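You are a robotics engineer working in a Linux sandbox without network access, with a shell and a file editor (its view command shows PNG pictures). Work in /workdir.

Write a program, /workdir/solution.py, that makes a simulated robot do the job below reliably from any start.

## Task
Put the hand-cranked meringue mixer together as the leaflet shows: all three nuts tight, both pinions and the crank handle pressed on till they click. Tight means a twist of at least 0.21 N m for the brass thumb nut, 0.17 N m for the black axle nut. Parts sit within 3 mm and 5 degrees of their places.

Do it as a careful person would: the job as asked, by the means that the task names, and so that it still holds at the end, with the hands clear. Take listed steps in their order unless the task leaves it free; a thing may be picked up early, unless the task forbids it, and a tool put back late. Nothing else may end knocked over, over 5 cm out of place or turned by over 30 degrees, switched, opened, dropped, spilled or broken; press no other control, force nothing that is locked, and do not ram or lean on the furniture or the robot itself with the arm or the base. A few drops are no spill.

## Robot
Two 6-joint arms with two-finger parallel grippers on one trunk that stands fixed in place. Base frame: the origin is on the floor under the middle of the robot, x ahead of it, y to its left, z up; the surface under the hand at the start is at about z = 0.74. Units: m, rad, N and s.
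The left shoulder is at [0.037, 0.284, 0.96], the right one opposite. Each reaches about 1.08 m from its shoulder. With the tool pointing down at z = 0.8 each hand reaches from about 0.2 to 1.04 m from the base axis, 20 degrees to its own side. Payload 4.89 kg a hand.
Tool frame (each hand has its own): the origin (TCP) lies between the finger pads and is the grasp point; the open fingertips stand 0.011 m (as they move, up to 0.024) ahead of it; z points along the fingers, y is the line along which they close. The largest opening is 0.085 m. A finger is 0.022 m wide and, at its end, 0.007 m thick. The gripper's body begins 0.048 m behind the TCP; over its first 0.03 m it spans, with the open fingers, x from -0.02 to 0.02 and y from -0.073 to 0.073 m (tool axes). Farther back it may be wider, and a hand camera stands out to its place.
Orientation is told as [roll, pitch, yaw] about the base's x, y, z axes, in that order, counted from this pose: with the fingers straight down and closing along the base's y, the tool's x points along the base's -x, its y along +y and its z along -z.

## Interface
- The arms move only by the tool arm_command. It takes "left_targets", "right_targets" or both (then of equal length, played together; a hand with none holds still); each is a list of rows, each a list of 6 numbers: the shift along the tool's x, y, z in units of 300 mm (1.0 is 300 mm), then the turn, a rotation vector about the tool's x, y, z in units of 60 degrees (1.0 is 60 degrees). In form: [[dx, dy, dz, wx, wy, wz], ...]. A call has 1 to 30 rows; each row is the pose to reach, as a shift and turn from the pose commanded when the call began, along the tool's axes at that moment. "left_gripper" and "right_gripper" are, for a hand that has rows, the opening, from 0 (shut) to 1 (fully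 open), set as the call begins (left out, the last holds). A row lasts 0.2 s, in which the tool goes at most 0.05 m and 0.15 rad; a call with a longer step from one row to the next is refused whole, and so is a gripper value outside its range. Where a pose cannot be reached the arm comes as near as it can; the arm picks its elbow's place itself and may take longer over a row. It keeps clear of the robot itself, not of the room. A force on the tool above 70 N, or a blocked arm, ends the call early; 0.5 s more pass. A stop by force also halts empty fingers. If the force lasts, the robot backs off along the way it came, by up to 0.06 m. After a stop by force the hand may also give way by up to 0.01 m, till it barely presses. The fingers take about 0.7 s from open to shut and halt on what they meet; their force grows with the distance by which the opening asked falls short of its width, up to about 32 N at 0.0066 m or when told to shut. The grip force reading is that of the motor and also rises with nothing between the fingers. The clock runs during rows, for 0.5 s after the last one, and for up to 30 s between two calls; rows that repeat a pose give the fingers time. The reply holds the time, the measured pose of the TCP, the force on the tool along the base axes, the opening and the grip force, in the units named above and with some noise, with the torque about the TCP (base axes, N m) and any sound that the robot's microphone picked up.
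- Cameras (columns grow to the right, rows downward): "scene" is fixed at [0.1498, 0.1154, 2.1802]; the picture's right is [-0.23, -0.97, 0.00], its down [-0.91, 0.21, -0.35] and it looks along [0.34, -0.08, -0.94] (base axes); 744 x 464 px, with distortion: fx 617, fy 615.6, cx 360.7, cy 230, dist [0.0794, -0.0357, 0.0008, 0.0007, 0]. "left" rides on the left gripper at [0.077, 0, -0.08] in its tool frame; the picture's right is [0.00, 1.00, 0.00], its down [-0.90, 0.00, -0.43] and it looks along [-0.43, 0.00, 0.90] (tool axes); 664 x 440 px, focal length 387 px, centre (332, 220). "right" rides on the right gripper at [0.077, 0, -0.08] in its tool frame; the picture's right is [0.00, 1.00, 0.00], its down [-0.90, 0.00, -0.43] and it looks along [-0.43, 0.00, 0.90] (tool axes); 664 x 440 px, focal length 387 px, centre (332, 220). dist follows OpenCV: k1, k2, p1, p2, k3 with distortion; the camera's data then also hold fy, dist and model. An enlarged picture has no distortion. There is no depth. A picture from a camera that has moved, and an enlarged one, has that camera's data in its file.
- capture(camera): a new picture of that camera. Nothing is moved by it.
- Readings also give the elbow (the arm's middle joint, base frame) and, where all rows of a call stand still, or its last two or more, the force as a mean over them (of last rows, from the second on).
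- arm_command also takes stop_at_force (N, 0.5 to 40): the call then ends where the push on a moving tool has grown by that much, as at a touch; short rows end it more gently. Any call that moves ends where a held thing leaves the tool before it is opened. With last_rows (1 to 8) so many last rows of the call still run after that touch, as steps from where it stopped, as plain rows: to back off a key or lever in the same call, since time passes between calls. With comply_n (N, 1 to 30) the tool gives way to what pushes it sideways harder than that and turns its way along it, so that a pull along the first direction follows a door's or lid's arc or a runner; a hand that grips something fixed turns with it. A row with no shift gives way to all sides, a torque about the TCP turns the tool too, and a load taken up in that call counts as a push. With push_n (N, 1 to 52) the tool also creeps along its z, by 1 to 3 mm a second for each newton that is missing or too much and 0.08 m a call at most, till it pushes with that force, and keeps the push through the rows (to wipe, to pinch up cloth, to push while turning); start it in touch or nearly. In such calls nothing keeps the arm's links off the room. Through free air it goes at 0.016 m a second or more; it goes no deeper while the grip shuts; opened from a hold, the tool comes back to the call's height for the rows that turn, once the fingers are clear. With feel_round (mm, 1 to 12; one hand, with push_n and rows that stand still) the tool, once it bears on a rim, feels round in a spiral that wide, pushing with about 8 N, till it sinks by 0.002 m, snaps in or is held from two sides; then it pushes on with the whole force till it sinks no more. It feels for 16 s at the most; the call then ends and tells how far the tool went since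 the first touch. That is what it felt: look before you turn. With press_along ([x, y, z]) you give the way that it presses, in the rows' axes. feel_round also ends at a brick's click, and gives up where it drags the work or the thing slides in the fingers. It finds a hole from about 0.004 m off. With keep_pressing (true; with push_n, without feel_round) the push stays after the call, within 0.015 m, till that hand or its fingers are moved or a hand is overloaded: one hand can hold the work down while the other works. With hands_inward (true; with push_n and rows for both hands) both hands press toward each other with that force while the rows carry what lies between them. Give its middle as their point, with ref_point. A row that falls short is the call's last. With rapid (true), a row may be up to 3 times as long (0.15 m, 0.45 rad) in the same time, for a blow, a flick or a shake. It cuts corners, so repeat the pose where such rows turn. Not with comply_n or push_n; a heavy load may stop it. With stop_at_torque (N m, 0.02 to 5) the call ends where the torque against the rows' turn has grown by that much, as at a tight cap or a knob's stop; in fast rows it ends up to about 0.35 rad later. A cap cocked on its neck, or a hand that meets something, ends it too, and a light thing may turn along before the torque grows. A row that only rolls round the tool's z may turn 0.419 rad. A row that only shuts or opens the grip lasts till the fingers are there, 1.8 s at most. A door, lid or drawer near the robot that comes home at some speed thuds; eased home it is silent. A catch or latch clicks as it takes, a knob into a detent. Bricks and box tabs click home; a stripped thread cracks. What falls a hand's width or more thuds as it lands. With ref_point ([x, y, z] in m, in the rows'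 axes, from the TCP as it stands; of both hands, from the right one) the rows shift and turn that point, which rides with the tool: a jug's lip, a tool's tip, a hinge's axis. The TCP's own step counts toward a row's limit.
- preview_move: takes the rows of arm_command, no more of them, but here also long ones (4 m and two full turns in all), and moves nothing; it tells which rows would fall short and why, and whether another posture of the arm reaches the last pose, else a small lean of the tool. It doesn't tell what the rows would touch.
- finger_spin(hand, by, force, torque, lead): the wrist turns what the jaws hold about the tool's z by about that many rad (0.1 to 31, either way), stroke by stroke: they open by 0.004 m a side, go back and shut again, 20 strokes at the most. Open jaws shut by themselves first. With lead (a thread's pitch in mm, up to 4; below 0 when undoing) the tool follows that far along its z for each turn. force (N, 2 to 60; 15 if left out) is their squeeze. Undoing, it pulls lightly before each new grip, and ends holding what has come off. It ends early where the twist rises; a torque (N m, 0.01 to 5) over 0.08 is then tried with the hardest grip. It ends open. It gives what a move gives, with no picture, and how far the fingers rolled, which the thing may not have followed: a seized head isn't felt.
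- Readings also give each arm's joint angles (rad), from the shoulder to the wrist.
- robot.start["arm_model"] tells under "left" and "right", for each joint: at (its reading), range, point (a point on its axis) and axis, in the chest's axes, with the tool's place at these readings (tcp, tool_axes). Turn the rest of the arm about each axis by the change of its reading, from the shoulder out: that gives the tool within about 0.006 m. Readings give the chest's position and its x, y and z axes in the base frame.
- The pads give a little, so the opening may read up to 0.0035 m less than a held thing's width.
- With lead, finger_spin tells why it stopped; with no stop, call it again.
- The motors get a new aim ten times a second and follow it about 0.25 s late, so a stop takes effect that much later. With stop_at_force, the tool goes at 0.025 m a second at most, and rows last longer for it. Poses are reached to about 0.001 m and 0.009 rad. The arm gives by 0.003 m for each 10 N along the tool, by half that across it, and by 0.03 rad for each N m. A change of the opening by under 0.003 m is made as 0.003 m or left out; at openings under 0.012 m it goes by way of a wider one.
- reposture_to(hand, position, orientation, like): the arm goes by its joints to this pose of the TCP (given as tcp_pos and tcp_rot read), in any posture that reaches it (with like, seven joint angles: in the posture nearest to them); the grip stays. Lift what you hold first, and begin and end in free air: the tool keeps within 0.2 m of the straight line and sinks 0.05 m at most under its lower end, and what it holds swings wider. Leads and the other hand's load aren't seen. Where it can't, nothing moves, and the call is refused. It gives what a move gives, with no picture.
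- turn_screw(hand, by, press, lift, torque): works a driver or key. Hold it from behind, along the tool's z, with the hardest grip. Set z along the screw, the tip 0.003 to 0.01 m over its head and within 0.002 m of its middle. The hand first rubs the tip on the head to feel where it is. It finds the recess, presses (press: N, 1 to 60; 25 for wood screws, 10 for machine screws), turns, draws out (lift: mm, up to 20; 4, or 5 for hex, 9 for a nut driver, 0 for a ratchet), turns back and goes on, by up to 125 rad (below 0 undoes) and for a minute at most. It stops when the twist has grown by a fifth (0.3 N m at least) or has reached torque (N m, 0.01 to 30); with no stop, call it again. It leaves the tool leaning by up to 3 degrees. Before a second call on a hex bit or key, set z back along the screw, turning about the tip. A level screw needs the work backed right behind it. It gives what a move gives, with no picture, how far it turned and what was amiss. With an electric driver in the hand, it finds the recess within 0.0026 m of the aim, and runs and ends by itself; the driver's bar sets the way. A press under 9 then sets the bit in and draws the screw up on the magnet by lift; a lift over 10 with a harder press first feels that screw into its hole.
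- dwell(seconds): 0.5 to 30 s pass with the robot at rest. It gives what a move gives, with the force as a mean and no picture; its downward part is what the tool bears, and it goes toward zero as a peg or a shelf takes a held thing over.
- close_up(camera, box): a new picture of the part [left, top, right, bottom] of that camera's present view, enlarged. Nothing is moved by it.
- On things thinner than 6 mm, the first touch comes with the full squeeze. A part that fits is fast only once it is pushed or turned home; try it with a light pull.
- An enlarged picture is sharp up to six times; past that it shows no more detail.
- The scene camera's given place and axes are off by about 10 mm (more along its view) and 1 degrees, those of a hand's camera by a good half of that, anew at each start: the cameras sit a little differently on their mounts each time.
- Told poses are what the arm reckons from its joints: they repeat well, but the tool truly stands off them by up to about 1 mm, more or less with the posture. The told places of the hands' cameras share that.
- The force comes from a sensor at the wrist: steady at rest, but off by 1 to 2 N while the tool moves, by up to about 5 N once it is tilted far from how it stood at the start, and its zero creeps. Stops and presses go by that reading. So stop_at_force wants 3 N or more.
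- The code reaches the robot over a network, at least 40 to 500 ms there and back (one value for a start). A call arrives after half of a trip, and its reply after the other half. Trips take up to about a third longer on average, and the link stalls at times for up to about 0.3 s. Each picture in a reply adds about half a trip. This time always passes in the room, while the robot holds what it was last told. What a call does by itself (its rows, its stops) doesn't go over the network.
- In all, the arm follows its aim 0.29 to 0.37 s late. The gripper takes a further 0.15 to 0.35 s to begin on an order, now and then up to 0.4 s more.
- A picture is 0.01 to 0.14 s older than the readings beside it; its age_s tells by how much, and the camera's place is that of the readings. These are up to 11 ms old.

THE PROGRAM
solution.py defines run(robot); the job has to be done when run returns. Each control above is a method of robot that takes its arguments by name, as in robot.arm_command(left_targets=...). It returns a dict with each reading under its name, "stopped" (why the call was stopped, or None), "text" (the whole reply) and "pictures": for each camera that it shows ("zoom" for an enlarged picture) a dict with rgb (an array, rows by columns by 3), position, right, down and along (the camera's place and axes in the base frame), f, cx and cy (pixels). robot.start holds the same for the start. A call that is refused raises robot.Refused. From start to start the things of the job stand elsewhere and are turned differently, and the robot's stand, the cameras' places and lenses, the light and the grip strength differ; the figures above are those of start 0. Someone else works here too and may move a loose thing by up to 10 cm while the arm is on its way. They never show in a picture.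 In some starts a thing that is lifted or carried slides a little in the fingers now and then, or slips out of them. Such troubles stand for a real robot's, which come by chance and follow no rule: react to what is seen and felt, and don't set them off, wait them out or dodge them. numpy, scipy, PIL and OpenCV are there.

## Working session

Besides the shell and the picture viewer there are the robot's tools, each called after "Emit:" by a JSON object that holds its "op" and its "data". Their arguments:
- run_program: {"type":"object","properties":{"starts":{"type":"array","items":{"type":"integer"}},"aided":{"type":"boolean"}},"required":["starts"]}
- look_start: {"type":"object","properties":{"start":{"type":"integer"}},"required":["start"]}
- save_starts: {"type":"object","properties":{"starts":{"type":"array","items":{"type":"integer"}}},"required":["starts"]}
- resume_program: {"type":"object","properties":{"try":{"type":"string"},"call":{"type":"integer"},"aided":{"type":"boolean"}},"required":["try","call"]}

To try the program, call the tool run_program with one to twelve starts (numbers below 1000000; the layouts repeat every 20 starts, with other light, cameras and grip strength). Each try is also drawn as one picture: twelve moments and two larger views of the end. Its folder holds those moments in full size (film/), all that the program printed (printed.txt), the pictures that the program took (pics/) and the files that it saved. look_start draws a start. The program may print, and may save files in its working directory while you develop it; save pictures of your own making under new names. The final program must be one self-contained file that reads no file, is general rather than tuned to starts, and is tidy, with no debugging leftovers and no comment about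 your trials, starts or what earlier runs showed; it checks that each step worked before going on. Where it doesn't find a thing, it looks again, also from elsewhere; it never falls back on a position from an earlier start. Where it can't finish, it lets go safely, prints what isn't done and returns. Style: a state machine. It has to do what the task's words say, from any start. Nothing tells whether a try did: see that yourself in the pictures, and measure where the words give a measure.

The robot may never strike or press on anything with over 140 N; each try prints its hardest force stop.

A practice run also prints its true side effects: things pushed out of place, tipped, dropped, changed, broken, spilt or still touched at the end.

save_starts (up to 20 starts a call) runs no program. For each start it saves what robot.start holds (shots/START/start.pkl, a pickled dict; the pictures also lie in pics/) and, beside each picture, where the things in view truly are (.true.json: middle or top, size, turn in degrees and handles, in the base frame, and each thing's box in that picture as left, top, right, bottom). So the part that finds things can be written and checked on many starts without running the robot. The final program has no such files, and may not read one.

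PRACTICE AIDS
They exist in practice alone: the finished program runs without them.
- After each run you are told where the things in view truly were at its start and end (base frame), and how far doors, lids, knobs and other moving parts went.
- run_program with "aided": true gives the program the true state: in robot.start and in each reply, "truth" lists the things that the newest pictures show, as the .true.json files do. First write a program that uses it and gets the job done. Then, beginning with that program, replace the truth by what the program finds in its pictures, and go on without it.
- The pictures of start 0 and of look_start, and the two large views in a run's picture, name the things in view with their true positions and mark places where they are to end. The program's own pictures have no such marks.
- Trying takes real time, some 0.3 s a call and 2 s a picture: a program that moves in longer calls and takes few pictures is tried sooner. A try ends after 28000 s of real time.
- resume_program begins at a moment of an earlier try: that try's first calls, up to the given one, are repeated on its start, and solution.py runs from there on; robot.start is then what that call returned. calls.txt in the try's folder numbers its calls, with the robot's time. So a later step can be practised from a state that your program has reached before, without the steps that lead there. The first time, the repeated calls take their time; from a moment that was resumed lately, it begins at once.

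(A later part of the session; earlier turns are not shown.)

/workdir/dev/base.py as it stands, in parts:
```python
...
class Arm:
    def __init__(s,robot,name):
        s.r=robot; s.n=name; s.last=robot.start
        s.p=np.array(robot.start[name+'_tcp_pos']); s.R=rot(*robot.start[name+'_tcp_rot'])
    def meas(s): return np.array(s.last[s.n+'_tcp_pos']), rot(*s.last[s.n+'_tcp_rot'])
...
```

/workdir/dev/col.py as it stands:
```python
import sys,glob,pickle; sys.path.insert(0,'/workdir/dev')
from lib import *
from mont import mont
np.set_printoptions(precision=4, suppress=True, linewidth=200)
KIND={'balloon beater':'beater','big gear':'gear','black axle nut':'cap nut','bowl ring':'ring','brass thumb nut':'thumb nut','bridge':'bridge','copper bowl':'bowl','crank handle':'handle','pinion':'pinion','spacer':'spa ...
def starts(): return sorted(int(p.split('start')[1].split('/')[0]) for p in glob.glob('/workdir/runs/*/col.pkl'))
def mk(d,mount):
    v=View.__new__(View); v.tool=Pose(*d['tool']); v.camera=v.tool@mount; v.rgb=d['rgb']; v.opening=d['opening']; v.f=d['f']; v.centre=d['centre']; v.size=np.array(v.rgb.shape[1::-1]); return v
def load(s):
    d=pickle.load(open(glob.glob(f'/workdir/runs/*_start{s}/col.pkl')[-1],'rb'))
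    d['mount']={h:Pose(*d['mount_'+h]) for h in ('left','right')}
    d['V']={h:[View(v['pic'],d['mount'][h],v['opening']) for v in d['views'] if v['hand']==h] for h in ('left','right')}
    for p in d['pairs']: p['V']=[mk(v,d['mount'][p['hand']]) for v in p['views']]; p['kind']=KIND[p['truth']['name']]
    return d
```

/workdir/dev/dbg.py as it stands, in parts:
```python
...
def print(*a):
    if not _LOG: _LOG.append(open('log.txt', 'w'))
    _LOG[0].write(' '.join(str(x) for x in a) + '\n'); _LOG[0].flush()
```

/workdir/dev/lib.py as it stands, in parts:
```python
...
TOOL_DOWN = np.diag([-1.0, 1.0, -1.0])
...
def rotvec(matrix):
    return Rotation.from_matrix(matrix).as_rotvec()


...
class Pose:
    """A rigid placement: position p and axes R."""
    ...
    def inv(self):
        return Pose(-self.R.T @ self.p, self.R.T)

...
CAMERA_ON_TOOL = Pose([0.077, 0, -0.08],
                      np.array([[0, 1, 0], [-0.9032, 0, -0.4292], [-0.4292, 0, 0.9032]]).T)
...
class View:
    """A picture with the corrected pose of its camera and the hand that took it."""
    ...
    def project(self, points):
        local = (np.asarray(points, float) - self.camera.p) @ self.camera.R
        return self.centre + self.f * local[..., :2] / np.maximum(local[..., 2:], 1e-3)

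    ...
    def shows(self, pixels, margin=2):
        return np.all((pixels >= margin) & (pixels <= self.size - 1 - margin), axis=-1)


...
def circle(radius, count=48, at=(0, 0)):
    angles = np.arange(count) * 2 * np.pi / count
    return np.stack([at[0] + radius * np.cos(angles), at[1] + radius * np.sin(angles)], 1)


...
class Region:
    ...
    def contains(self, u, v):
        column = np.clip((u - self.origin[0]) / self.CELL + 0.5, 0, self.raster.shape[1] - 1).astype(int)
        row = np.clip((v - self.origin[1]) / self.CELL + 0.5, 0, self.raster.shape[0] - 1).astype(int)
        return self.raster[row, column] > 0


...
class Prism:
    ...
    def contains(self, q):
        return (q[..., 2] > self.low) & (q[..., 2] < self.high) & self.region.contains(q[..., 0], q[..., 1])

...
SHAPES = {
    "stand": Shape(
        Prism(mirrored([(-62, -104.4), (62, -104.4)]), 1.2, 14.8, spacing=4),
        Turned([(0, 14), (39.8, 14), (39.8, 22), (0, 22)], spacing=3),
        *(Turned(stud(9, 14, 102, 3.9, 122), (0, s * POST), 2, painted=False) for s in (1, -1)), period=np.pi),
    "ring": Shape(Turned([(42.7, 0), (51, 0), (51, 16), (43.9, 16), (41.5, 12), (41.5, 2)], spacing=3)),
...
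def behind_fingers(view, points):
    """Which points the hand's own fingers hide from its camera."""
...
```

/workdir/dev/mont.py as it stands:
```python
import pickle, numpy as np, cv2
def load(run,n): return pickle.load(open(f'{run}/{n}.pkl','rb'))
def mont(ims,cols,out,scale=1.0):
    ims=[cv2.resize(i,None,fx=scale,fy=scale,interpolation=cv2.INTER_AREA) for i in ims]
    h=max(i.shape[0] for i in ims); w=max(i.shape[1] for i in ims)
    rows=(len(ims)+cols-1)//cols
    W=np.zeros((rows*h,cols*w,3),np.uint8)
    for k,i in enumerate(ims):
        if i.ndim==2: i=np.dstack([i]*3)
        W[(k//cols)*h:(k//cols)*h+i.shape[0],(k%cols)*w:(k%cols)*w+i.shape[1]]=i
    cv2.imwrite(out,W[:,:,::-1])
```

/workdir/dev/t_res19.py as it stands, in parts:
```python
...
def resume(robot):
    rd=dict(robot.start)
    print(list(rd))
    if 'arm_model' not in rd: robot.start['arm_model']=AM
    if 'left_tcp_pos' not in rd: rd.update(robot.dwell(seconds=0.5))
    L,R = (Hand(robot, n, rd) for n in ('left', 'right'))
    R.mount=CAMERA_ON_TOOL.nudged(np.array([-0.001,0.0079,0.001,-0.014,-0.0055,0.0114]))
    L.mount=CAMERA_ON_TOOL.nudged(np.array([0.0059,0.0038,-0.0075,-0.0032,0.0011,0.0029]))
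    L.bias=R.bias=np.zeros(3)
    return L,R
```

View /workdir/v/a.png

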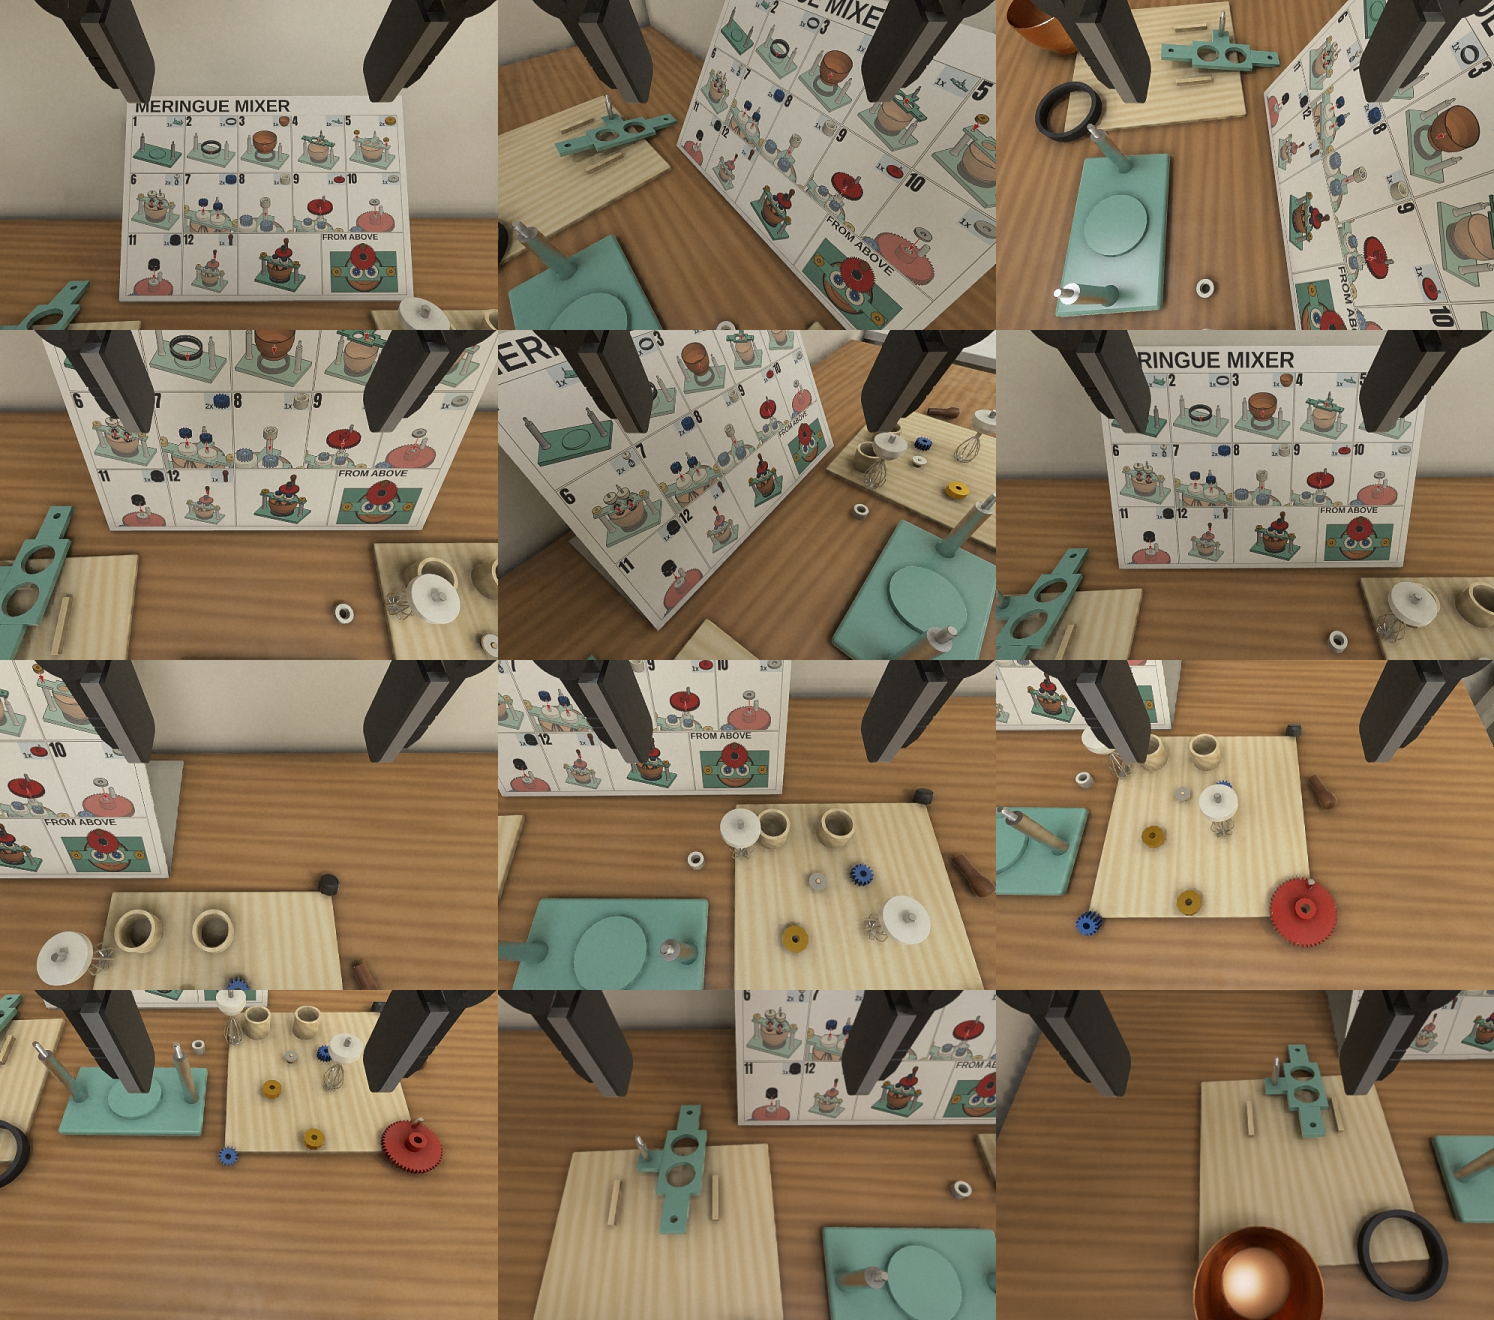

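Emit:
{"op": "run_program", "data": {"starts": [24,25,26,27,29,30,32,33,34,35,36,37], "aided": true}}

```text
start 24: the program ran to its end; ended at 146 s after 104 calls; force stops 0; side effects: none; picture: runs/009_start24/film.png
truly, at the start (base frame, m): beater stand middle [0.557, -0.015, 0.801], turned -89.0 degrees; bowl ring middle [0.55, 0.185, 0.757], turned 90.0 degrees; copper bowl middle [0.513, 0.364, 0.787], turned -126.0 degrees; bridge middle [0.708, 0.217, 0.787], turned 76.0 degrees; balloon beater middle [0.67, -0.112, 0.789], turned 44.0 degrees; balloon beater middle [0.609, -0.323, 0.798], turned -19.0 degrees; spacer middle [0.595, -0.174, 0.755], turned -164.0 degrees; big gear middle [0.472, -0.393, 0.763], turned -87.0 degrees; washer middle [0.624, -0.27, 0.759], turned 92.0 degrees; brass thumb nut middle [0.524, -0.176, 0.756], turned -27.0 degrees; pinion middle [0.664, -0.283, 0.755], turned 111.0 degrees; brass thumb nut middle [0.508, -0.325, 0.756], turned -174.0 degrees; pinion middle [0.703, -0.259, 0.755], turned -180.0 degrees; black axle nut middle [0.738, -0.436, 0.757], turned -66.0 degrees; crank handle middle [0.667, -0.422, 0.759], turned 178.0 degrees; drying board middle [0.62, 0.26, 0.749], turned -90.0 degrees
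truly, at the end (base frame, m): beater stand middle [0.557, -0.015, 0.801], turned -89.0 degrees; bowl ring middle [0.55, 0.185, 0.757], turned 90.0 degrees; copper bowl middle [0.513, 0.364, 0.787], turned -126.0 degrees; bridge middle [0.708, 0.217, 0.787], turned 76.0 degrees; balloon beater middle [0.67, -0.112, 0.789], turned 44.0 degrees; balloon beater middle [0.609, -0.323, 0.798], turned -19.0 degrees; spacer middle [0.595, -0.174, 0.755], turned -164.0 degrees; big gear middle [0.472, -0.393, 0.763], turned -87.0 degrees; washer middle [0.624, -0.27, 0.759], turned 92.0 degrees; brass thumb nut middle [0.524, -0.176, 0.756], turned -27.0 degrees; pinion middle [0.664, -0.283, 0.755], turned 111.0 degrees; brass thumb nut middle [0.508, -0.325, 0.756], turned -174.0 degrees; pinion middle [0.703, -0.259, 0.755], turned -180.0 degrees; black axle nut middle [0.738, -0.436, 0.757], turned -66.0 degrees; crank handle middle [0.667, -0.422, 0.759], turned 178.0 degrees; drying board middle [0.6, -0.306, 0.761], turned -88.0 degrees

start 25: the program ran to its end; ended at 164 s after 104 calls; force stops 0; side effects: none; picture: runs/009_start25/film.png
truly, at the start (base frame, m): beater stand middle [0.632, -0.014, 0.801], turned -86.0 degrees; bowl ring middle [0.548, 0.213, 0.757], turned 53.0 degrees; copper bowl middle [0.578, 0.39, 0.787], turned 149.0 degrees; bridge middle [0.74, 0.274, 0.786], turned -86.0 degrees; balloon beater middle [0.765, -0.21, 0.798], turned 90.0 degrees; balloon beater middle [0.765, -0.295, 0.798], turned 90.0 degrees; spacer middle [0.679, -0.141, 0.75], turned -2.0 degrees; big gear middle [0.526, -0.439, 0.762], turned -81.0 degrees; washer middle [0.695, -0.265, 0.759], turned 90.0 degrees; brass thumb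 nut middle [0.519, -0.216, 0.753], turned 58.0 degrees; pinion middle [0.597, -0.166, 0.755], turned 90.0 degrees; brass thumb nut middle [0.707, -0.215, 0.756], turned -167.0 degrees; pinion middle [0.524, -0.147, 0.746], turned 167.0 degrees; black axle nut middle [0.599, -0.449, 0.753], turned 10.0 degrees; crank handle middle [0.705, -0.374, 0.759], turned -129.0 degrees; drying board middle [0.66, 0.268, 0.749], turned -86.0 degrees
truly, at the end (base frame, m): beater stand middle [0.632, -0.014, 0.801], turned -86.0 degrees; bowl ring middle [0.548, 0.213, 0.757], turned 53.0 degrees; copper bowl middle [0.578, 0.39, 0.787], turned 149.0 degrees; bridge middle [0.74, 0.274, 0.786], turned -86.0 degrees; balloon beater middle [0.765, -0.21, 0.798], turned 90.0 degrees; balloon beater middle [0.765, -0.295, 0.798], turned 90.0 degrees; spacer middle [0.679, -0.141, 0.75], turned -2.0 degrees; big gear middle [0.526, -0.439, 0.762], turned -81.0 degrees; washer middle [0.695, -0.265, 0.759], turned 90.0 degrees; brass thumb nut middle [0.519, -0.216, 0.753], turned 58.0 degrees; pinion middle [0.597, -0.166, 0.755], turned 90.0 degrees; brass thumb nut middle [0.707, -0.215, 0.756], turned -167.0 degrees; pinion middle [0.524, -0.147, 0.746], turned 167.0 degrees; black axle nut middle [0.599, -0.449, 0.753], turned 10.0 degrees; crank handle middle [0.705, -0.374, 0.759], turned -129.0 degrees; drying board middle [0.66, 0.268, 0.749], turned -86.0 degrees

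start 26: the program ran to its end; ended at 144 s after 104 calls; force stops 0; side effects: none; picture: runs/009_start26/film.png
truly, at the start (base frame, m): beater stand middle [0.569, 0.077, 0.801], turned -93.0 degrees; bowl ring middle [0.54, 0.264, 0.757], turned -13.0 degrees; copper bowl middle [0.547, 0.446, 0.787], turned 84.0 degrees; bridge middle [0.682, 0.37, 0.786], turned -87.0 degrees; balloon beater middle [0.715, -0.114, 0.798], turned 91.0 degrees; balloon beater middle [0.485, -0.085, 0.798], turned 72.0 degrees; spacer middle [0.63, -0.084, 0.755], turned 97.0 degrees; big gear middle [0.472, -0.319, 0.762], turned 116.0 degrees; washer middle [0.646, -0.17, 0.759], turned 91.0 degrees; brass thumb nut middle [0.657, -0.222, 0.756], turned 16.0 degrees; pinion middle [0.72, -0.022, 0.746], turned 116.0 degrees; brass thumb nut middle [0.575, -0.133, 0.756], turned 147.0 degrees; pinion middle [0.588, -0.203, 0.755], turned -79.0 degrees; black axle nut middle [0.692, -0.292, 0.757], turned -34.0 degrees; crank handle middle [0.755, -0.299, 0.759], turned -30.0 degrees; drying board middle [0.621, -0.205, 0.761], turned -89.0 degrees
truly, at the end (base frame, m): beater stand middle [0.569, 0.077, 0.801], turned -93.0 degrees; bowl ring middle [0.54, 0.264, 0.757], turned -13.0 degrees; copper bowl middle [0.547, 0.446, 0.787], turned 84.0 degrees; bridge middle [0.682, 0.37, 0.786], turned -87.0 degrees; balloon beater middle [0.715, -0.114, 0.798], turned 91.0 degrees; balloon beater middle [0.485, -0.085, 0.798], turned 72.0 degrees; spacer middle [0.63, -0.084, 0.755], turned 97.0 degrees; big gear middle [0.472, -0.319, 0.762], turned 116.0 degrees; washer middle [0.646, -0.17, 0.759], turned 91.0 degrees; brass thumb nut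 middle [0.657, -0.222, 0.756], turned 16.0 degrees; pinion middle [0.72, -0.022, 0.746], turned 116.0 degrees; brass thumb nut middle [0.575, -0.133, 0.756], turned 147.0 degrees; pinion middle [0.588, -0.203, 0.755], turned -79.0 degrees; black axle nut middle [0.692, -0.292, 0.757], turned -34.0 degrees; crank handle middle [0.755, -0.299, 0.759], turned -30.0 degrees; drying board middle [0.601, 0.366, 0.749], turned -87.0 degrees

start 27: the program ran to its end; ended at 158 s after 100 calls; force stops 0; side effects: none; picture: runs/009_start27/film.png
truly, at the start (base frame, m): beater stand middle [0.605, -0.02, 0.801], turned -90.0 degrees; bowl ring middle [0.737, 0.164, 0.757], turned 93.0 degrees; copper bowl middle [0.547, 0.371, 0.787], turned 164.0 degrees; bridge middle [0.788, 0.321, 0.782], turned -5.0 degrees; balloon beater middle [0.683, -0.319, 0.798], turned 163.0 degrees; balloon beater middle [0.809, -0.281, 0.798], turned -87.0 degrees; spacer middle [0.727, -0.149, 0.746], turned 112.0 degrees; big gear middle [0.537, -0.366, 0.763], turned 35.0 degrees; washer middle [0.695, -0.265, 0.759], turned 90.0 degrees; brass thumb nut middle [0.64, -0.153, 0.751], turned -60.0 degrees; pinion middle [0.801, -0.126, 0.746], turned 125.0 degrees; brass thumb nut middle [0.548, -0.186, 0.756], turned -133.0 degrees; pinion middle [0.753, -0.258, 0.755], turned -19.0 degrees; black axle nut middle [0.78, -0.448, 0.753], turned 68.0 degrees; crank handle middle [0.91, -0.379, 0.75], turned -4.0 degrees; drying board middle [0.67, -0.3, 0.761], turned -90.0 degrees
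truly, at the end (base frame, m): beater stand middle [0.605, -0.02, 0.801], turned -90.0 degrees; bowl ring middle [0.737, 0.164, 0.757], turned 93.0 degrees; copper bowl middle [0.547, 0.371, 0.787], turned 164.0 degrees; bridge middle [0.788, 0.321, 0.782], turned -5.0 degrees; balloon beater middle [0.683, -0.319, 0.798], turned 163.0 degrees; balloon beater middle [0.809, -0.281, 0.798], turned -87.0 degrees; spacer middle [0.727, -0.149, 0.746], turned 112.0 degrees; big gear middle [0.537, -0.366, 0.763], turned 35.0 degrees; washer middle [0.695, -0.265, 0.759], turned 90.0 degrees; brass thumb nut middle [0.64, -0.153, 0.751], turned -60.0 degrees; pinion middle [0.801, -0.126, 0.746], turned 125.0 degrees; brass thumb nut middle [0.548, -0.186, 0.756], turned -133.0 degrees; pinion middle [0.753, -0.258, 0.755], turned -19.0 degrees; black axle nut middle [0.78, -0.448, 0.753], turned 68.0 degrees; crank handle middle [0.91, -0.379, 0.75], turned -4.0 degrees; drying board middle [0.665, 0.287, 0.749], turned -87.0 degrees

start 29: the program ran to its end; ended at 157 s after 104 calls; force stops 0; side effects: none; picture: runs/009_start29/film.png
truly, at the start (base frame, m): beater stand middle [0.611, 0.039, 0.801], turned -92.0 degrees; bowl ring middle [0.596, 0.232, 0.757], turned 89.0 degrees; copper bowl middle [0.511, 0.417, 0.785], turned -106.0 degrees; bridge middle [0.748, 0.304, 0.786], turned -91.0 degrees; balloon beater middle [0.782, -0.047, 0.759], turned 176.0 degrees; balloon beater middle [0.765, -0.245, 0.798], turned 90.0 degrees; spacer middle [0.713, -0.276, 0.755], turned -114.0 degrees; big gear middle [0.603, -0.349, 0.763], turned 77.0 degrees; washer middle [0.695, -0.215, 0.759], turned 90.0 degrees; brass thumb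 nut middle [0.579, -0.167, 0.756], turned -92.0 degrees; pinion middle [0.708, -0.103, 0.752], turned 39.0 degrees; brass thumb nut middle [0.603, -0.261, 0.756], turned 131.0 degrees; pinion middle [0.641, -0.121, 0.755], turned 36.0 degrees; black axle nut middle [0.829, -0.295, 0.752], turned -90.0 degrees; crank handle middle [0.762, -0.312, 0.759], turned -84.0 degrees; drying board middle [0.67, -0.25, 0.761], turned -90.0 degrees
truly, at the end (base frame, m): beater stand middle [0.611, 0.039, 0.801], turned -92.0 degrees; bowl ring middle [0.596, 0.232, 0.757], turned 89.0 degrees; copper bowl middle [0.511, 0.417, 0.785], turned -106.0 degrees; bridge middle [0.748, 0.304, 0.786], turned -91.0 degrees; balloon beater middle [0.782, -0.047, 0.759], turned 176.0 degrees; balloon beater middle [0.765, -0.245, 0.798], turned 90.0 degrees; spacer middle [0.713, -0.276, 0.755], turned -114.0 degrees; big gear middle [0.603, -0.349, 0.763], turned 77.0 degrees; washer middle [0.695, -0.215, 0.759], turned 90.0 degrees; brass thumb nut middle [0.579, -0.167, 0.756], turned -92.0 degrees; pinion middle [0.708, -0.103, 0.752], turned 39.0 degrees; brass thumb nut middle [0.603, -0.261, 0.756], turned 131.0 degrees; pinion middle [0.641, -0.121, 0.755], turned 36.0 degrees; black axle nut middle [0.829, -0.295, 0.752], turned -90.0 degrees; crank handle middle [0.762, -0.312, 0.759], turned -84.0 degrees; drying board middle [0.667, 0.306, 0.749], turned -91.0 degrees

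start 30: the program ran to its end; ended at 144 s after 100 calls; force stops 0; side effects: none; picture: runs/009_start30/film.png
truly, at the start (base frame, m): beater stand middle [0.555, -0.12, 0.801], turned -90.0 degrees; bowl ring middle [0.528, 0.109, 0.757], turned 89.0 degrees; copper bowl middle [0.502, 0.275, 0.787], turned 149.0 degrees; bridge middle [0.683, 0.124, 0.786], turned -102.0 degrees; balloon beater middle [0.731, -0.284, 0.798], turned 88.0 degrees; balloon beater middle [0.715, -0.409, 0.798], turned 89.0 degrees; spacer middle [0.585, -0.378, 0.755], turned -102.0 degrees; big gear middle [0.506, -0.545, 0.763], turned 37.0 degrees; washer middle [0.646, -0.377, 0.759], turned 89.0 degrees; brass thumb nut middle [0.495, -0.33, 0.756], turned 53.0 degrees; pinion middle [0.569, -0.329, 0.755], turned -94.0 degrees; brass thumb nut middle [0.592, -0.281, 0.756], turned -5.0 degrees; pinion middle [0.557, -0.43, 0.755], turned 103.0 degrees; black axle nut middle [0.608, -0.473, 0.757], turned 7.0 degrees; crank handle middle [0.375, -0.413, 0.75], turned -169.0 degrees; drying board middle [0.62, -0.412, 0.761], turned -91.0 degrees
truly, at the end (base frame, m): beater stand middle [0.555, -0.12, 0.801], turned -90.0 degrees; bowl ring middle [0.528, 0.109, 0.757], turned 89.0 degrees; copper bowl middle [0.502, 0.275, 0.787], turned 149.0 degrees; bridge middle [0.683, 0.124, 0.786], turned -102.0 degrees; balloon beater middle [0.731, -0.284, 0.798], turned 88.0 degrees; balloon beater middle [0.715, -0.409, 0.798], turned 89.0 degrees; spacer middle [0.585, -0.378, 0.755], turned -102.0 degrees; big gear middle [0.506, -0.545, 0.763], turned 37.0 degrees; washer middle [0.646, -0.377, 0.759], turned 89.0 degrees; brass thumb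 nut middle [0.495, -0.33, 0.756], turned 53.0 degrees; pinion middle [0.569, -0.329, 0.755], turned -94.0 degrees; brass thumb nut middle [0.592, -0.281, 0.756], turned -5.0 degrees; pinion middle [0.557, -0.43, 0.755], turned 103.0 degrees; black axle nut middle [0.608, -0.473, 0.757], turned 7.0 degrees; crank handle middle [0.375, -0.413, 0.75], turned -169.0 degrees; drying board middle [0.62, -0.412, 0.761], turned -91.0 degrees

start 32: the program ran to its end; ended at 149 s after 104 calls; force stops 0; side effects: none; picture: runs/009_start32/film.png
truly, at the start (base frame, m): beater stand middle [0.559, -0.021, 0.801], turned -88.0 degrees; bowl ring middle [0.477, 0.169, 0.757], turned 108.0 degrees; copper bowl middle [0.525, 0.372, 0.787], turned 1.0 degrees; bridge middle [0.664, 0.286, 0.786], turned -83.0 degrees; balloon beater middle [0.731, -0.122, 0.789], turned 7.0 degrees; balloon beater middle [0.753, -0.308, 0.798], turned -80.0 degrees; spacer middle [0.555, -0.14, 0.75], turned 0.0 degrees; big gear middle [0.514, -0.35, 0.763], turned -110.0 degrees; washer middle [0.645, -0.265, 0.759], turned 90.0 degrees; brass thumb nut middle [0.482, -0.166, 0.756], turned -34.0 degrees; pinion middle [0.669, -0.125, 0.746], turned 63.0 degrees; brass thumb nut middle [0.591, -0.242, 0.756], turned -155.0 degrees; pinion middle [0.618, -0.312, 0.755], turned 4.0 degrees; black axle nut middle [0.652, -0.449, 0.753], turned 175.0 degrees; crank handle middle [0.741, -0.472, 0.75], turned -101.0 degrees; drying board middle [0.62, 0.26, 0.749], turned -90.0 degrees
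truly, at the end (base frame, m): beater stand middle [0.559, -0.021, 0.801], turned -88.0 degrees; bowl ring middle [0.477, 0.169, 0.757], turned 108.0 degrees; copper bowl middle [0.525, 0.372, 0.787], turned 1.0 degrees; bridge middle [0.664, 0.286, 0.786], turned -83.0 degrees; balloon beater middle [0.731, -0.122, 0.789], turned 7.0 degrees; balloon beater middle [0.753, -0.308, 0.798], turned -80.0 degrees; spacer middle [0.555, -0.14, 0.75], turned 0.0 degrees; big gear middle [0.514, -0.35, 0.763], turned -110.0 degrees; washer middle [0.645, -0.265, 0.759], turned 90.0 degrees; brass thumb nut middle [0.482, -0.166, 0.756], turned -34.0 degrees; pinion middle [0.669, -0.125, 0.746], turned 63.0 degrees; brass thumb nut middle [0.591, -0.242, 0.756], turned -155.0 degrees; pinion middle [0.618, -0.312, 0.755], turned 4.0 degrees; black axle nut middle [0.652, -0.449, 0.753], turned 175.0 degrees; crank handle middle [0.741, -0.472, 0.75], turned -101.0 degrees; drying board middle [0.62, -0.3, 0.761], turned -90.0 degrees

start 33: the program ran to its end; ended at 143 s after 104 calls; force stops 0; side effects: none; picture: runs/009_start33/film.png
truly, at the start (base frame, m): beater stand middle [0.659, -0.06, 0.801], turned -94.0 degrees; bowl ring middle [0.645, 0.156, 0.757], turned 92.0 degrees; copper bowl middle [0.646, 0.296, 0.787], turned 92.0 degrees; bridge middle [0.794, 0.236, 0.786], turned -88.0 degrees; balloon beater middle [0.735, -0.238, 0.798], turned 1.0 degrees; balloon beater middle [0.834, -0.165, 0.789], turned -129.0 degrees; spacer middle [0.692, -0.348, 0.755], turned -127.0 degrees; big gear middle [0.595, -0.503, 0.761], turned -124.0 degrees; washer middle [0.74, -0.32, 0.759], turned 89.0 degrees; brass thumb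 nut middle [0.58, -0.369, 0.756], turned -5.0 degrees; pinion middle [0.676, -0.254, 0.755], turned 89.0 degrees; brass thumb nut middle [0.649, -0.3, 0.756], turned 90.0 degrees; pinion middle [0.788, -0.317, 0.755], turned 159.0 degrees; black axle nut middle [0.721, -0.483, 0.757], turned 171.0 degrees; crank handle middle [0.817, -0.463, 0.759], turned 107.0 degrees; drying board middle [0.714, -0.354, 0.761], turned -91.0 degrees
truly, at the end (base frame, m): beater stand middle [0.659, -0.06, 0.801], turned -94.0 degrees; bowl ring middle [0.645, 0.156, 0.757], turned 92.0 degrees; copper bowl middle [0.646, 0.296, 0.787], turned 92.0 degrees; bridge middle [0.794, 0.236, 0.786], turned -88.0 degrees; balloon beater middle [0.735, -0.238, 0.798], turned 1.0 degrees; balloon beater middle [0.834, -0.165, 0.789], turned -129.0 degrees; spacer middle [0.692, -0.348, 0.755], turned -127.0 degrees; big gear middle [0.595, -0.503, 0.761], turned -124.0 degrees; washer middle [0.74, -0.32, 0.759], turned 89.0 degrees; brass thumb nut middle [0.58, -0.369, 0.756], turned -5.0 degrees; pinion middle [0.676, -0.254, 0.755], turned 89.0 degrees; brass thumb nut middle [0.649, -0.3, 0.756], turned 90.0 degrees; pinion middle [0.788, -0.317, 0.755], turned 159.0 degrees; black axle nut middle [0.721, -0.483, 0.757], turned 171.0 degrees; crank handle middle [0.817, -0.463, 0.759], turned 107.0 degrees

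start 34: the program ran to its end; ended at 151 s after 104 calls; force stops 0; side effects: none; picture: runs/009_start34/film.png
truly, at the start (base frame, m): beater stand middle [0.578, -0.019, 0.801], turned -98.0 degrees; bowl ring middle [0.545, 0.185, 0.757], turned 97.0 degrees; copper bowl middle [0.489, 0.325, 0.787], turned -104.0 degrees; bridge middle [0.739, 0.31, 0.783], turned -168.0 degrees; balloon beater middle [0.74, -0.141, 0.789], turned -129.0 degrees; balloon beater middle [0.715, -0.295, 0.798], turned 90.0 degrees; spacer middle [0.618, -0.309, 0.755], turned 31.0 degrees; big gear middle [0.524, -0.429, 0.763], turned 85.0 degrees; washer middle [0.645, -0.265, 0.759], turned 90.0 degrees; brass thumb nut middle [0.535, -0.33, 0.756], turned -50.0 degrees; pinion middle [0.547, -0.198, 0.755], turned 12.0 degrees; brass thumb nut middle [0.477, -0.31, 0.756], turned 168.0 degrees; pinion middle [0.605, -0.241, 0.755], turned 140.0 degrees; black axle nut middle [0.605, -0.435, 0.757], turned -17.0 degrees; crank handle middle [0.727, -0.457, 0.755], turned -70.0 degrees; drying board middle [0.62, -0.3, 0.761], turned -90.0 degrees
truly, at the end (base frame, m): beater stand middle [0.578, -0.019, 0.801], turned -98.0 degrees; bowl ring middle [0.545, 0.185, 0.757], turned 97.0 degrees; copper bowl middle [0.489, 0.325, 0.787], turned -104.0 degrees; bridge middle [0.739, 0.31, 0.783], turned -168.0 degrees; balloon beater middle [0.74, -0.141, 0.789], turned -129.0 degrees; balloon beater middle [0.715, -0.295, 0.798], turned 90.0 degrees; spacer middle [0.618, -0.309, 0.755], turned 31.0 degrees; big gear middle [0.524, -0.429, 0.763], turned 85.0 degrees; washer middle [0.645, -0.265, 0.759], turned 90.0 degrees; brass thumb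 nut middle [0.535, -0.33, 0.756], turned -50.0 degrees; pinion middle [0.547, -0.198, 0.755], turned 12.0 degrees; brass thumb nut middle [0.477, -0.31, 0.756], turned 168.0 degrees; pinion middle [0.605, -0.241, 0.755], turned 140.0 degrees; black axle nut middle [0.605, -0.435, 0.757], turned -17.0 degrees; crank handle middle [0.727, -0.457, 0.755], turned -70.0 degrees; drying board middle [0.605, 0.269, 0.749], turned -83.0 degrees

start 35: the program ran to its end; ended at 174 s after 104 calls; force stops 0; side effects: none; picture: runs/009_start35/film.png
truly, at the start (base frame, m): beater stand middle [0.607, -0.063, 0.801], turned -92.0 degrees; bowl ring middle [0.588, 0.152, 0.757], turned 86.0 degrees; copper bowl middle [0.607, 0.314, 0.787], turned 46.0 degrees; bridge middle [0.744, 0.216, 0.786], turned -94.0 degrees; balloon beater middle [0.716, -0.377, 0.798], turned -39.0 degrees; balloon beater middle [0.803, -0.37, 0.798], turned 43.0 degrees; spacer middle [0.561, -0.363, 0.755], turned 15.0 degrees; big gear middle [0.54, -0.444, 0.763], turned 42.0 degrees; washer middle [0.695, -0.315, 0.759], turned 90.0 degrees; brass thumb nut middle [0.616, -0.341, 0.756], turned -21.0 degrees; pinion middle [0.764, -0.311, 0.755], turned -15.0 degrees; brass thumb nut middle [0.539, -0.275, 0.756], turned -129.0 degrees; pinion middle [0.64, -0.195, 0.751], turned 0.0 degrees; black axle nut middle [0.642, -0.499, 0.753], turned 74.0 degrees; crank handle middle [0.785, -0.477, 0.759], turned -162.0 degrees; drying board middle [0.67, -0.35, 0.761], turned -90.0 degrees
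truly, at the end (base frame, m): beater stand middle [0.607, -0.063, 0.801], turned -92.0 degrees; bowl ring middle [0.588, 0.152, 0.757], turned 86.0 degrees; copper bowl middle [0.607, 0.314, 0.787], turned 46.0 degrees; bridge middle [0.744, 0.216, 0.786], turned -94.0 degrees; balloon beater middle [0.716, -0.377, 0.798], turned -39.0 degrees; balloon beater middle [0.803, -0.37, 0.798], turned 43.0 degrees; spacer middle [0.561, -0.363, 0.755], turned 15.0 degrees; big gear middle [0.54, -0.444, 0.763], turned 42.0 degrees; washer middle [0.695, -0.315, 0.759], turned 90.0 degrees; brass thumb nut middle [0.616, -0.341, 0.756], turned -21.0 degrees; pinion middle [0.764, -0.311, 0.755], turned -15.0 degrees; brass thumb nut middle [0.539, -0.275, 0.756], turned -129.0 degrees; pinion middle [0.64, -0.195, 0.751], turned 0.0 degrees; black axle nut middle [0.642, -0.499, 0.753], turned 74.0 degrees; crank handle middle [0.785, -0.477, 0.759], turned -162.0 degrees; drying board middle [0.67, -0.35, 0.761], turned -90.0 degrees

start 36: the program ran to its end; ended at 140 s after 104 calls; force stops 0; side effects: none; picture: runs/009_start36/film.png
truly, at the start (base frame, m): beater stand middle [0.605, 0.03, 0.801], turned -90.0 degrees; bowl ring middle [0.546, 0.225, 0.757], turned 152.0 degrees; copper bowl middle [0.588, 0.44, 0.787], turned 101.0 degrees; bridge middle [0.725, 0.302, 0.786], turned -93.0 degrees; balloon beater middle [0.779, -0.043, 0.759], turned 8.0 degrees; balloon beater middle [0.802, -0.238, 0.798], turned -142.0 degrees; spacer middle [0.603, -0.164, 0.755], turned 123.0 degrees; big gear middle [0.588, -0.381, 0.763], turned -143.0 degrees; washer middle [0.695, -0.215, 0.759], turned 90.0 degrees; brass thumb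 nut middle [0.623, -0.257, 0.756], turned 39.0 degrees; pinion middle [0.705, -0.075, 0.746], turned 153.0 degrees; brass thumb nut middle [0.612, -0.121, 0.756], turned -10.0 degrees; pinion middle [0.704, -0.261, 0.755], turned 12.0 degrees; black axle nut middle [0.774, -0.399, 0.753], turned 19.0 degrees; crank handle middle [0.871, -0.402, 0.75], turned -60.0 degrees; drying board middle [0.67, -0.25, 0.761], turned -90.0 degrees
truly, at the end (base frame, m): beater stand middle [0.605, 0.03, 0.801], turned -90.0 degrees; bowl ring middle [0.546, 0.225, 0.757], turned 152.0 degrees; copper bowl middle [0.588, 0.44, 0.787], turned 101.0 degrees; bridge middle [0.725, 0.302, 0.786], turned -93.0 degrees; balloon beater middle [0.779, -0.043, 0.759], turned 8.0 degrees; balloon beater middle [0.802, -0.238, 0.798], turned -142.0 degrees; spacer middle [0.603, -0.164, 0.755], turned 123.0 degrees; big gear middle [0.588, -0.381, 0.763], turned -143.0 degrees; washer middle [0.695, -0.215, 0.759], turned 90.0 degrees; brass thumb nut middle [0.623, -0.257, 0.756], turned 39.0 degrees; pinion middle [0.705, -0.075, 0.746], turned 153.0 degrees; brass thumb nut middle [0.612, -0.121, 0.756], turned -10.0 degrees; pinion middle [0.704, -0.261, 0.755], turned 12.0 degrees; black axle nut middle [0.774, -0.399, 0.753], turned 19.0 degrees; crank handle middle [0.871, -0.402, 0.75], turned -60.0 degrees; drying board middle [0.644, 0.306, 0.749], turned -93.0 degrees

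start 37: the program ran to its end; ended at 165 s after 104 calls; force stops 0; side effects: none; picture: runs/009_start37/film.png
truly, at the start (base frame, m): beater stand middle [0.558, 0.094, 0.801], turned -89.0 degrees; bowl ring middle [0.492, 0.294, 0.757], turned 120.0 degrees; copper bowl middle [0.476, 0.479, 0.787], turned 143.0 degrees; bridge middle [0.698, 0.19, 0.774], turned 88.0 degrees; balloon beater middle [0.57, -0.127, 0.798], turned 162.0 degrees; balloon beater middle [0.691, -0.014, 0.789], turned -91.0 degrees; spacer middle [0.518, -0.209, 0.755], turned 152.0 degrees; big gear middle [0.554, -0.353, 0.762], turned 70.0 degrees; washer middle [0.634, -0.179, 0.759], turned 85.0 degrees; brass thumb nut middle [0.628, -0.129, 0.756], turned -161.0 degrees; pinion middle [0.524, -0.048, 0.751], turned -6.0 degrees; brass thumb nut middle [0.473, -0.176, 0.756], turned -121.0 degrees; pinion middle [0.494, -0.111, 0.755], turned 68.0 degrees; black axle nut middle [0.596, -0.261, 0.757], turned -141.0 degrees; crank handle middle [0.647, -0.256, 0.759], turned -38.0 degrees; drying board middle [0.613, 0.367, 0.749], turned -88.0 degrees
truly, at the end (base frame, m): beater stand middle [0.558, 0.094, 0.801], turned -89.0 degrees; bowl ring middle [0.492, 0.294, 0.757], turned 120.0 degrees; copper bowl middle [0.476, 0.479, 0.787], turned 143.0 degrees; bridge middle [0.698, 0.19, 0.774], turned 88.0 degrees; balloon beater middle [0.57, -0.127, 0.798], turned 162.0 degrees; balloon beater middle [0.691, -0.014, 0.789], turned -91.0 degrees; spacer middle [0.518, -0.209, 0.755], turned 152.0 degrees; big gear middle [0.554, -0.353, 0.762], turned 70.0 degrees; washer middle [0.634, -0.179, 0.759], turned 85.0 degrees; brass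 thumb nut middle [0.628, -0.129, 0.756], turned -161.0 degrees; pinion middle [0.524, -0.048, 0.751], turned -6.0 degrees; brass thumb nut middle [0.473, -0.176, 0.756], turned -121.0 degrees; pinion middle [0.494, -0.111, 0.755], turned 68.0 degrees; black axle nut middle [0.596, -0.261, 0.757], turned -141.0 degrees; crank handle middle [0.647, -0.256, 0.759], turned -38.0 degrees; drying board middle [0.613, 0.367, 0.749], turned -88.0 degrees
```

```bash
cd /workdir; grep -h -v '^mount' runs/009*/log.txt
```

```text
real 130.92893958091736 1798803692.7632809 146.4
real 133.2302553653717 1798803710.9542453 164.0
real 123.57911229133606 1798803709.693226 143.8
skip crank handle the right hand cannot reach [ 0.97  -0.379  0.95 ]
real 134.01598644256592 1798803693.831147 157.9
real 131.9088852405548 1798803710.1788037 156.9
skip bridge the right hand cannot reach [0.743 0.124 1.   ]
real 122.72240042686462 1798803727.9094403 143.7
real 126.1795449256897 1798803710.8049448 148.6
real 127.93599128723145 1798803693.461556 143.4
real 132.4922547340393 1798803692.42917 151.0
real 139.52147769927979 1798803729.2761724 173.8
real 120.58616280555725 1798803729.3859124 140.1
real 134.06243586540222 1798803728.980469 164.4
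```

```bash
cd /workdir; cat > dev/x_col.py <<'E'
from col import *
import collections
def logs(rgb):
    l=np.log(rgb.astype(np.float32)+4); return np.stack([l.mean(-1),l[...,0]-l[...,1],l[...,1]-l[...,2]],-1)
S=collections.defaultdict(list)
for s in starts():
    d=load(s)
    for h in ('left','right'):
        V=d['V'][h]
        a=np.concatenate([logs(v.rgb[:280:4,::4]).reshape(-1,3) for v in V[6:]])
        H,xe,ye=np.histogram2d(a[:,1],a[:,2],bins=[np.arange(.2,.7,.02),np.arange(.2,.9,.02)])
        i,j=np.unravel_index(cv2.GaussianBlur(H,(0,0),1).argmax(),H.shape)
        m=(abs(a[:,1]-xe[i]-.01)<.06)&(abs(a[:,2]-ye[j]-.01)<.08); tab=np.median(a[m],0)
        if h=='right': print(s,h,tab,m.mean().round(2), [round(float(np.median(logs(v.rgb)[...,0])),2) for v in V[6:]])
        for p in d['pairs']:
            if p['hand']!=h: continue
            t=p['truth']; k=p['kind']; sh=SHAPES[k]; c=np.array(t['centre'])
            if k=='handle': P=c+np.random.randn(300,3)*0.003
            elif t['tilt']>3 or k in('stand','bridge'): continue
            else:
                pose=Pose(c-Z*sh.height/2); q=np.random.uniform(sh.low,sh.high,(6000,3)); q[:,:2]=np.random.uniform(-1,1,(6000,2))*sh.high[:2]
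                ok=np.any([x.contains(q)&x.contains(q*[1.12,1.12,1]) for x in sh.solids if x.painted],0); P=pose(q[ok])[:400]
            for v in p['V']+V[6:]:
                uv=v.project(P); ok=v.shows(uv)&~behind_fingers(v,P)
                if ok.mean()<.9: continue
                uv=uv[ok].round().astype(int); S[k].append(logs(v.rgb[uv[:,1],uv[:,0]])-tab)
        S['table'].append(a[m][::20]-tab)
        m=(a[:,0]>tab[0]+.25)&(a[:,2]-tab[2]>-.27)&(a[:,1]-tab[1]<-.15); S['board'].append(a[m][::10]-tab)
im=np.full((700,1400,3),255,np.uint8)
cols={'table':(150,100,50),'board':(220,200,120),'handle':(255,0,255),'gear':(255,0,0),'pinion':(0,0,255),'ring':(0,0,0),'cap nut':(90,90,90),'thumb nut':(200,170,0),'bowl':(255,120,0),'spacer':(0,200,0),'beater':(0,220,220),'washer':(130,130,255)}
for k in cols:
    a=np.concatenate(S[k]); print(k,'p10',np.percentile(a,10,0).round(2),'p50',np.median(a,0).round(2),'p90',np.percentile(a,90,0).round(2))
    for l,u,v in a[np.random.randint(len(a),size=2500)]:
        cv2.circle(im,(int(400+u*250),int(420-v*200)),1,cols[k],-1); cv2.circle(im,(int(1100+u*250),int(250-l*200)),1,cols[k],-1)
cv2.imwrite('../v/a.png',im[:,:,::-1])
E
cd dev; python3 x_col.py
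```

```text
20 right [4.3813 0.2567 0.3758] 0.61 [4.45, 4.35, 4.39, 4.38]
21 right [4.5667 0.2877 0.4249] 0.6 [4.57, 4.64, 4.63, 4.6]
22 right [4.4069 0.3094 0.4299] 0.57 [4.38, 4.46, 4.42, 4.47]
23 right [4.7208 0.2774 0.4097] 0.57 [4.76, 4.77, 4.8, 4.75]
24 right [4.3911 0.2336 0.3814] 0.58 [4.41, 4.5, 4.39, 4.43]
25 right [4.6954 0.3185 0.3801] 0.62 [4.69, 4.76, 4.79, 4.7]
26 right [4.3258 0.3118 0.4173] 0.6 [4.31, 4.35, 4.27, 4.44]
27 right [4.3369 0.3403 0.5031] 0.56 [4.31, 4.4, 4.41, 4.39]
29 right [4.3855 0.2846 0.3935] 0.64 [4.33, 4.46, 4.44, 4.39]
30 right [4.4192 0.3365 0.4555] 0.54 [4.47, 4.51, 4.51, 4.44]
32 right [4.3509 0.2395 0.3878] 0.62 [4.44, 4.41, 4.4, 4.32]
33 right [4.4642 0.2847 0.4435] 0.59 [4.36, 4.43, 4.56, 4.49]
34 right [4.3375 0.2976 0.4165] 0.59 [4.38, 4.34, 4.31, 4.43]
35 right [4.3709 0.2909 0.4676] 0.55 [4.48, 4.43, 4.43, 4.35]
36 right [4.2953 0.3034 0.4673] 0.63 [4.32, 4.29, 4.31, 4.33]
37 right [4.4799 0.2766 0.395 ] 0.62 [4.5, 4.49, 4.46, 4.53]
table p10 [-0.18 -0.02 -0.05] p50 [0. 0. 0.] p90 [0.16 0.02 0.04]
board p10 [ 0.33 -0.19 -0.2 ] p50 [ 0.46 -0.17 -0.16] p90 [ 0.58 -0.16 -0.13]
handle p10 [-0.59  0.01 -0.17] p50 [-0.38  0.08 -0.05] p90 [-0.16  0.12  0.03]
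gear p10 [-0.75  0.59 -0.29] p50 [-0.43  0.71 -0.22] p90 [-0.29  0.89 -0.14]
pinion p10 [-0.94 -0.7  -0.88] p50 [-0.23 -0.62 -0.8 ] p90 [-0.06 -0.38 -0.67]
ring p10 [-1.35 -0.28 -0.43] p50 [-0.83 -0.23 -0.36] p90 [-0.47 -0.16 -0.19]
cap nut p10 [-0.92 -0.28 -0.39] p50 [-0.68 -0.24 -0.34] p90 [-0.49 -0.17 -0.21]
thumb nut p10 [-0.55 -0.03  0.6 ] p50 [-0.28  0.    0.77] p90 [-0.1   0.05  0.94]
bowl p10 [-0.64  0.1  -0.04] p50 [-0.29  0.19  0.13] p90 [0.25 0.29 0.3 ]
spacer p10 [-0.13 -0.26 -0.34] p50 [ 0.49 -0.24 -0.31] p90 [ 0.66 -0.2  -0.24]
beater p10 [ 0.31 -0.26 -0.34] p50 [ 0.53 -0.25 -0.31] p90 [ 0.65 -0.23 -0.28]
washer p10 [ 0.1  -0.26 -0.38] p50 [ 0.27 -0.24 -0.31] p90 [ 0.37 -0.21 -0.26]
```

View /workdir/v/a.png

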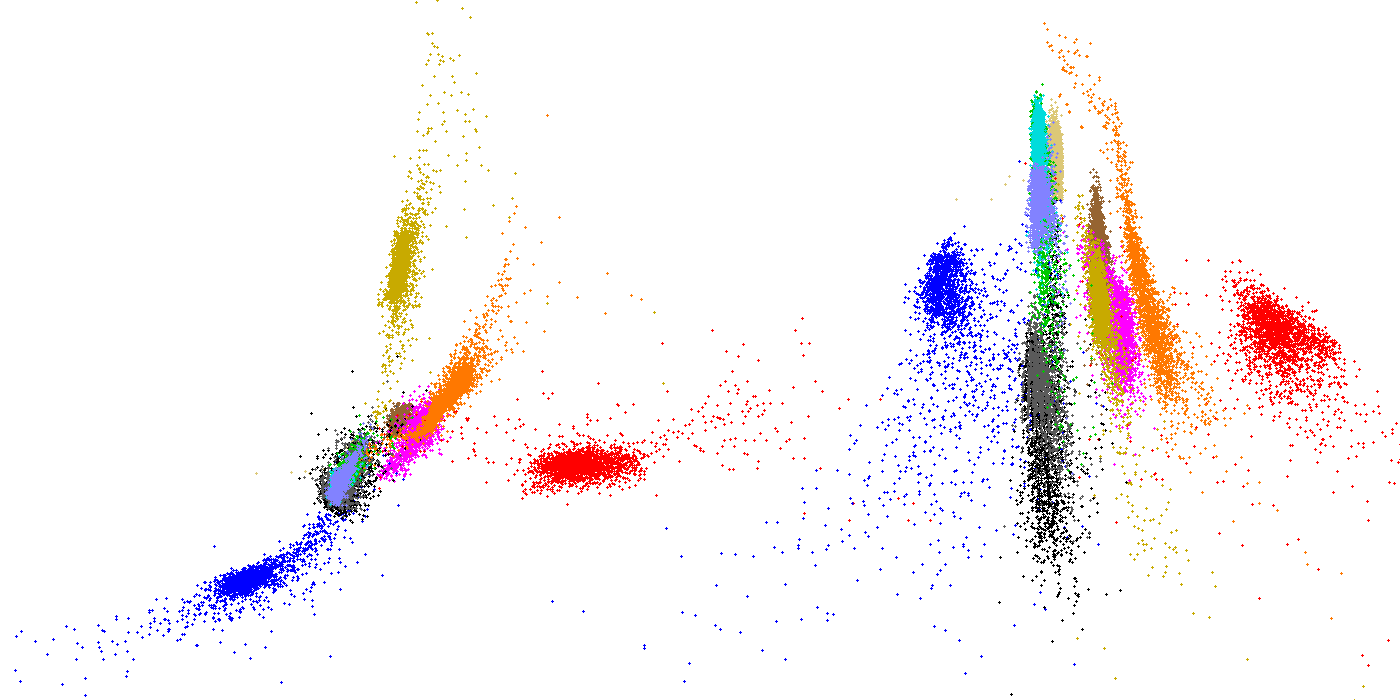

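```bash
cd /workdir/dev; cat > /tmp/a.py <<'E'
from col import *
for s in range(0,8):
    st=pickle.load(open(f'/workdir/shots/{s}/start.pkl','rb'))
    for h in ('left','right'):
        T=Pose(st[h+'_tcp_pos'],Rotation.from_euler('xyz',st[h+'_tcp_rot']).as_matrix()@TOOL_DOWN)
        v=View(st['pictures'][h],CAMERA_ON_TOOL,.085); e=T.inv@v.tool
        print(s,h,(e.p*1000).round(2),(rotvec(e.R)*1000).round(1),end=' | ')
    print()
ims=[]
for s in starts():
    d=load(s)
    for p in d['pairs']:
        t=p['truth']
        if t['tilt']>60 and p['kind']!='handle' or (s,p['kind']) in((22,'cap nut'),(23,'cap nut'),(24,'cap nut')):
            for v in p['V']:
                im=np.clip(v.rgb[::-1,::-1]*1.5,0,255).astype(np.uint8)[:,112:552].copy(); cv2.putText(im,f"{s} {t['tilt']}",(5,30),0,1,(255,255,255),2); ims.append(im)
mont(ims,6,'../v/a.png',0.55)
E
PYTHONPATH=. python3 /tmp/a.py; grep -h "^locate" ../runs/007_start19/log.txt | sed 's/.*bias//' | head -8
```

```text
 [-0.0001 -0.0006 -0.0004]
 [-0.0001 -0.0008 -0.0002]
 [-0.0001 -0.0006 -0.0003]
 [ 0.0001 -0.0003 -0.0004]
 [-0.0001 -0.0007 -0.0004]
 [ 0.0001 -0.0006 -0.0001]
 [-0.     -0.0005 -0.0005]
 [ 0.0001 -0.0006 -0.0002]Traceback (most recent call last):
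  File "/tmp/a.py", line 1, in <module>
    from col import *
  File "/workdir/dev/col.py", line 2, in <module>
    from lib import *
  File "/workdir/dev/lib.py", line 5, in <module>
    import cv2
ModuleNotFoundError: No module named 'cv2'
```

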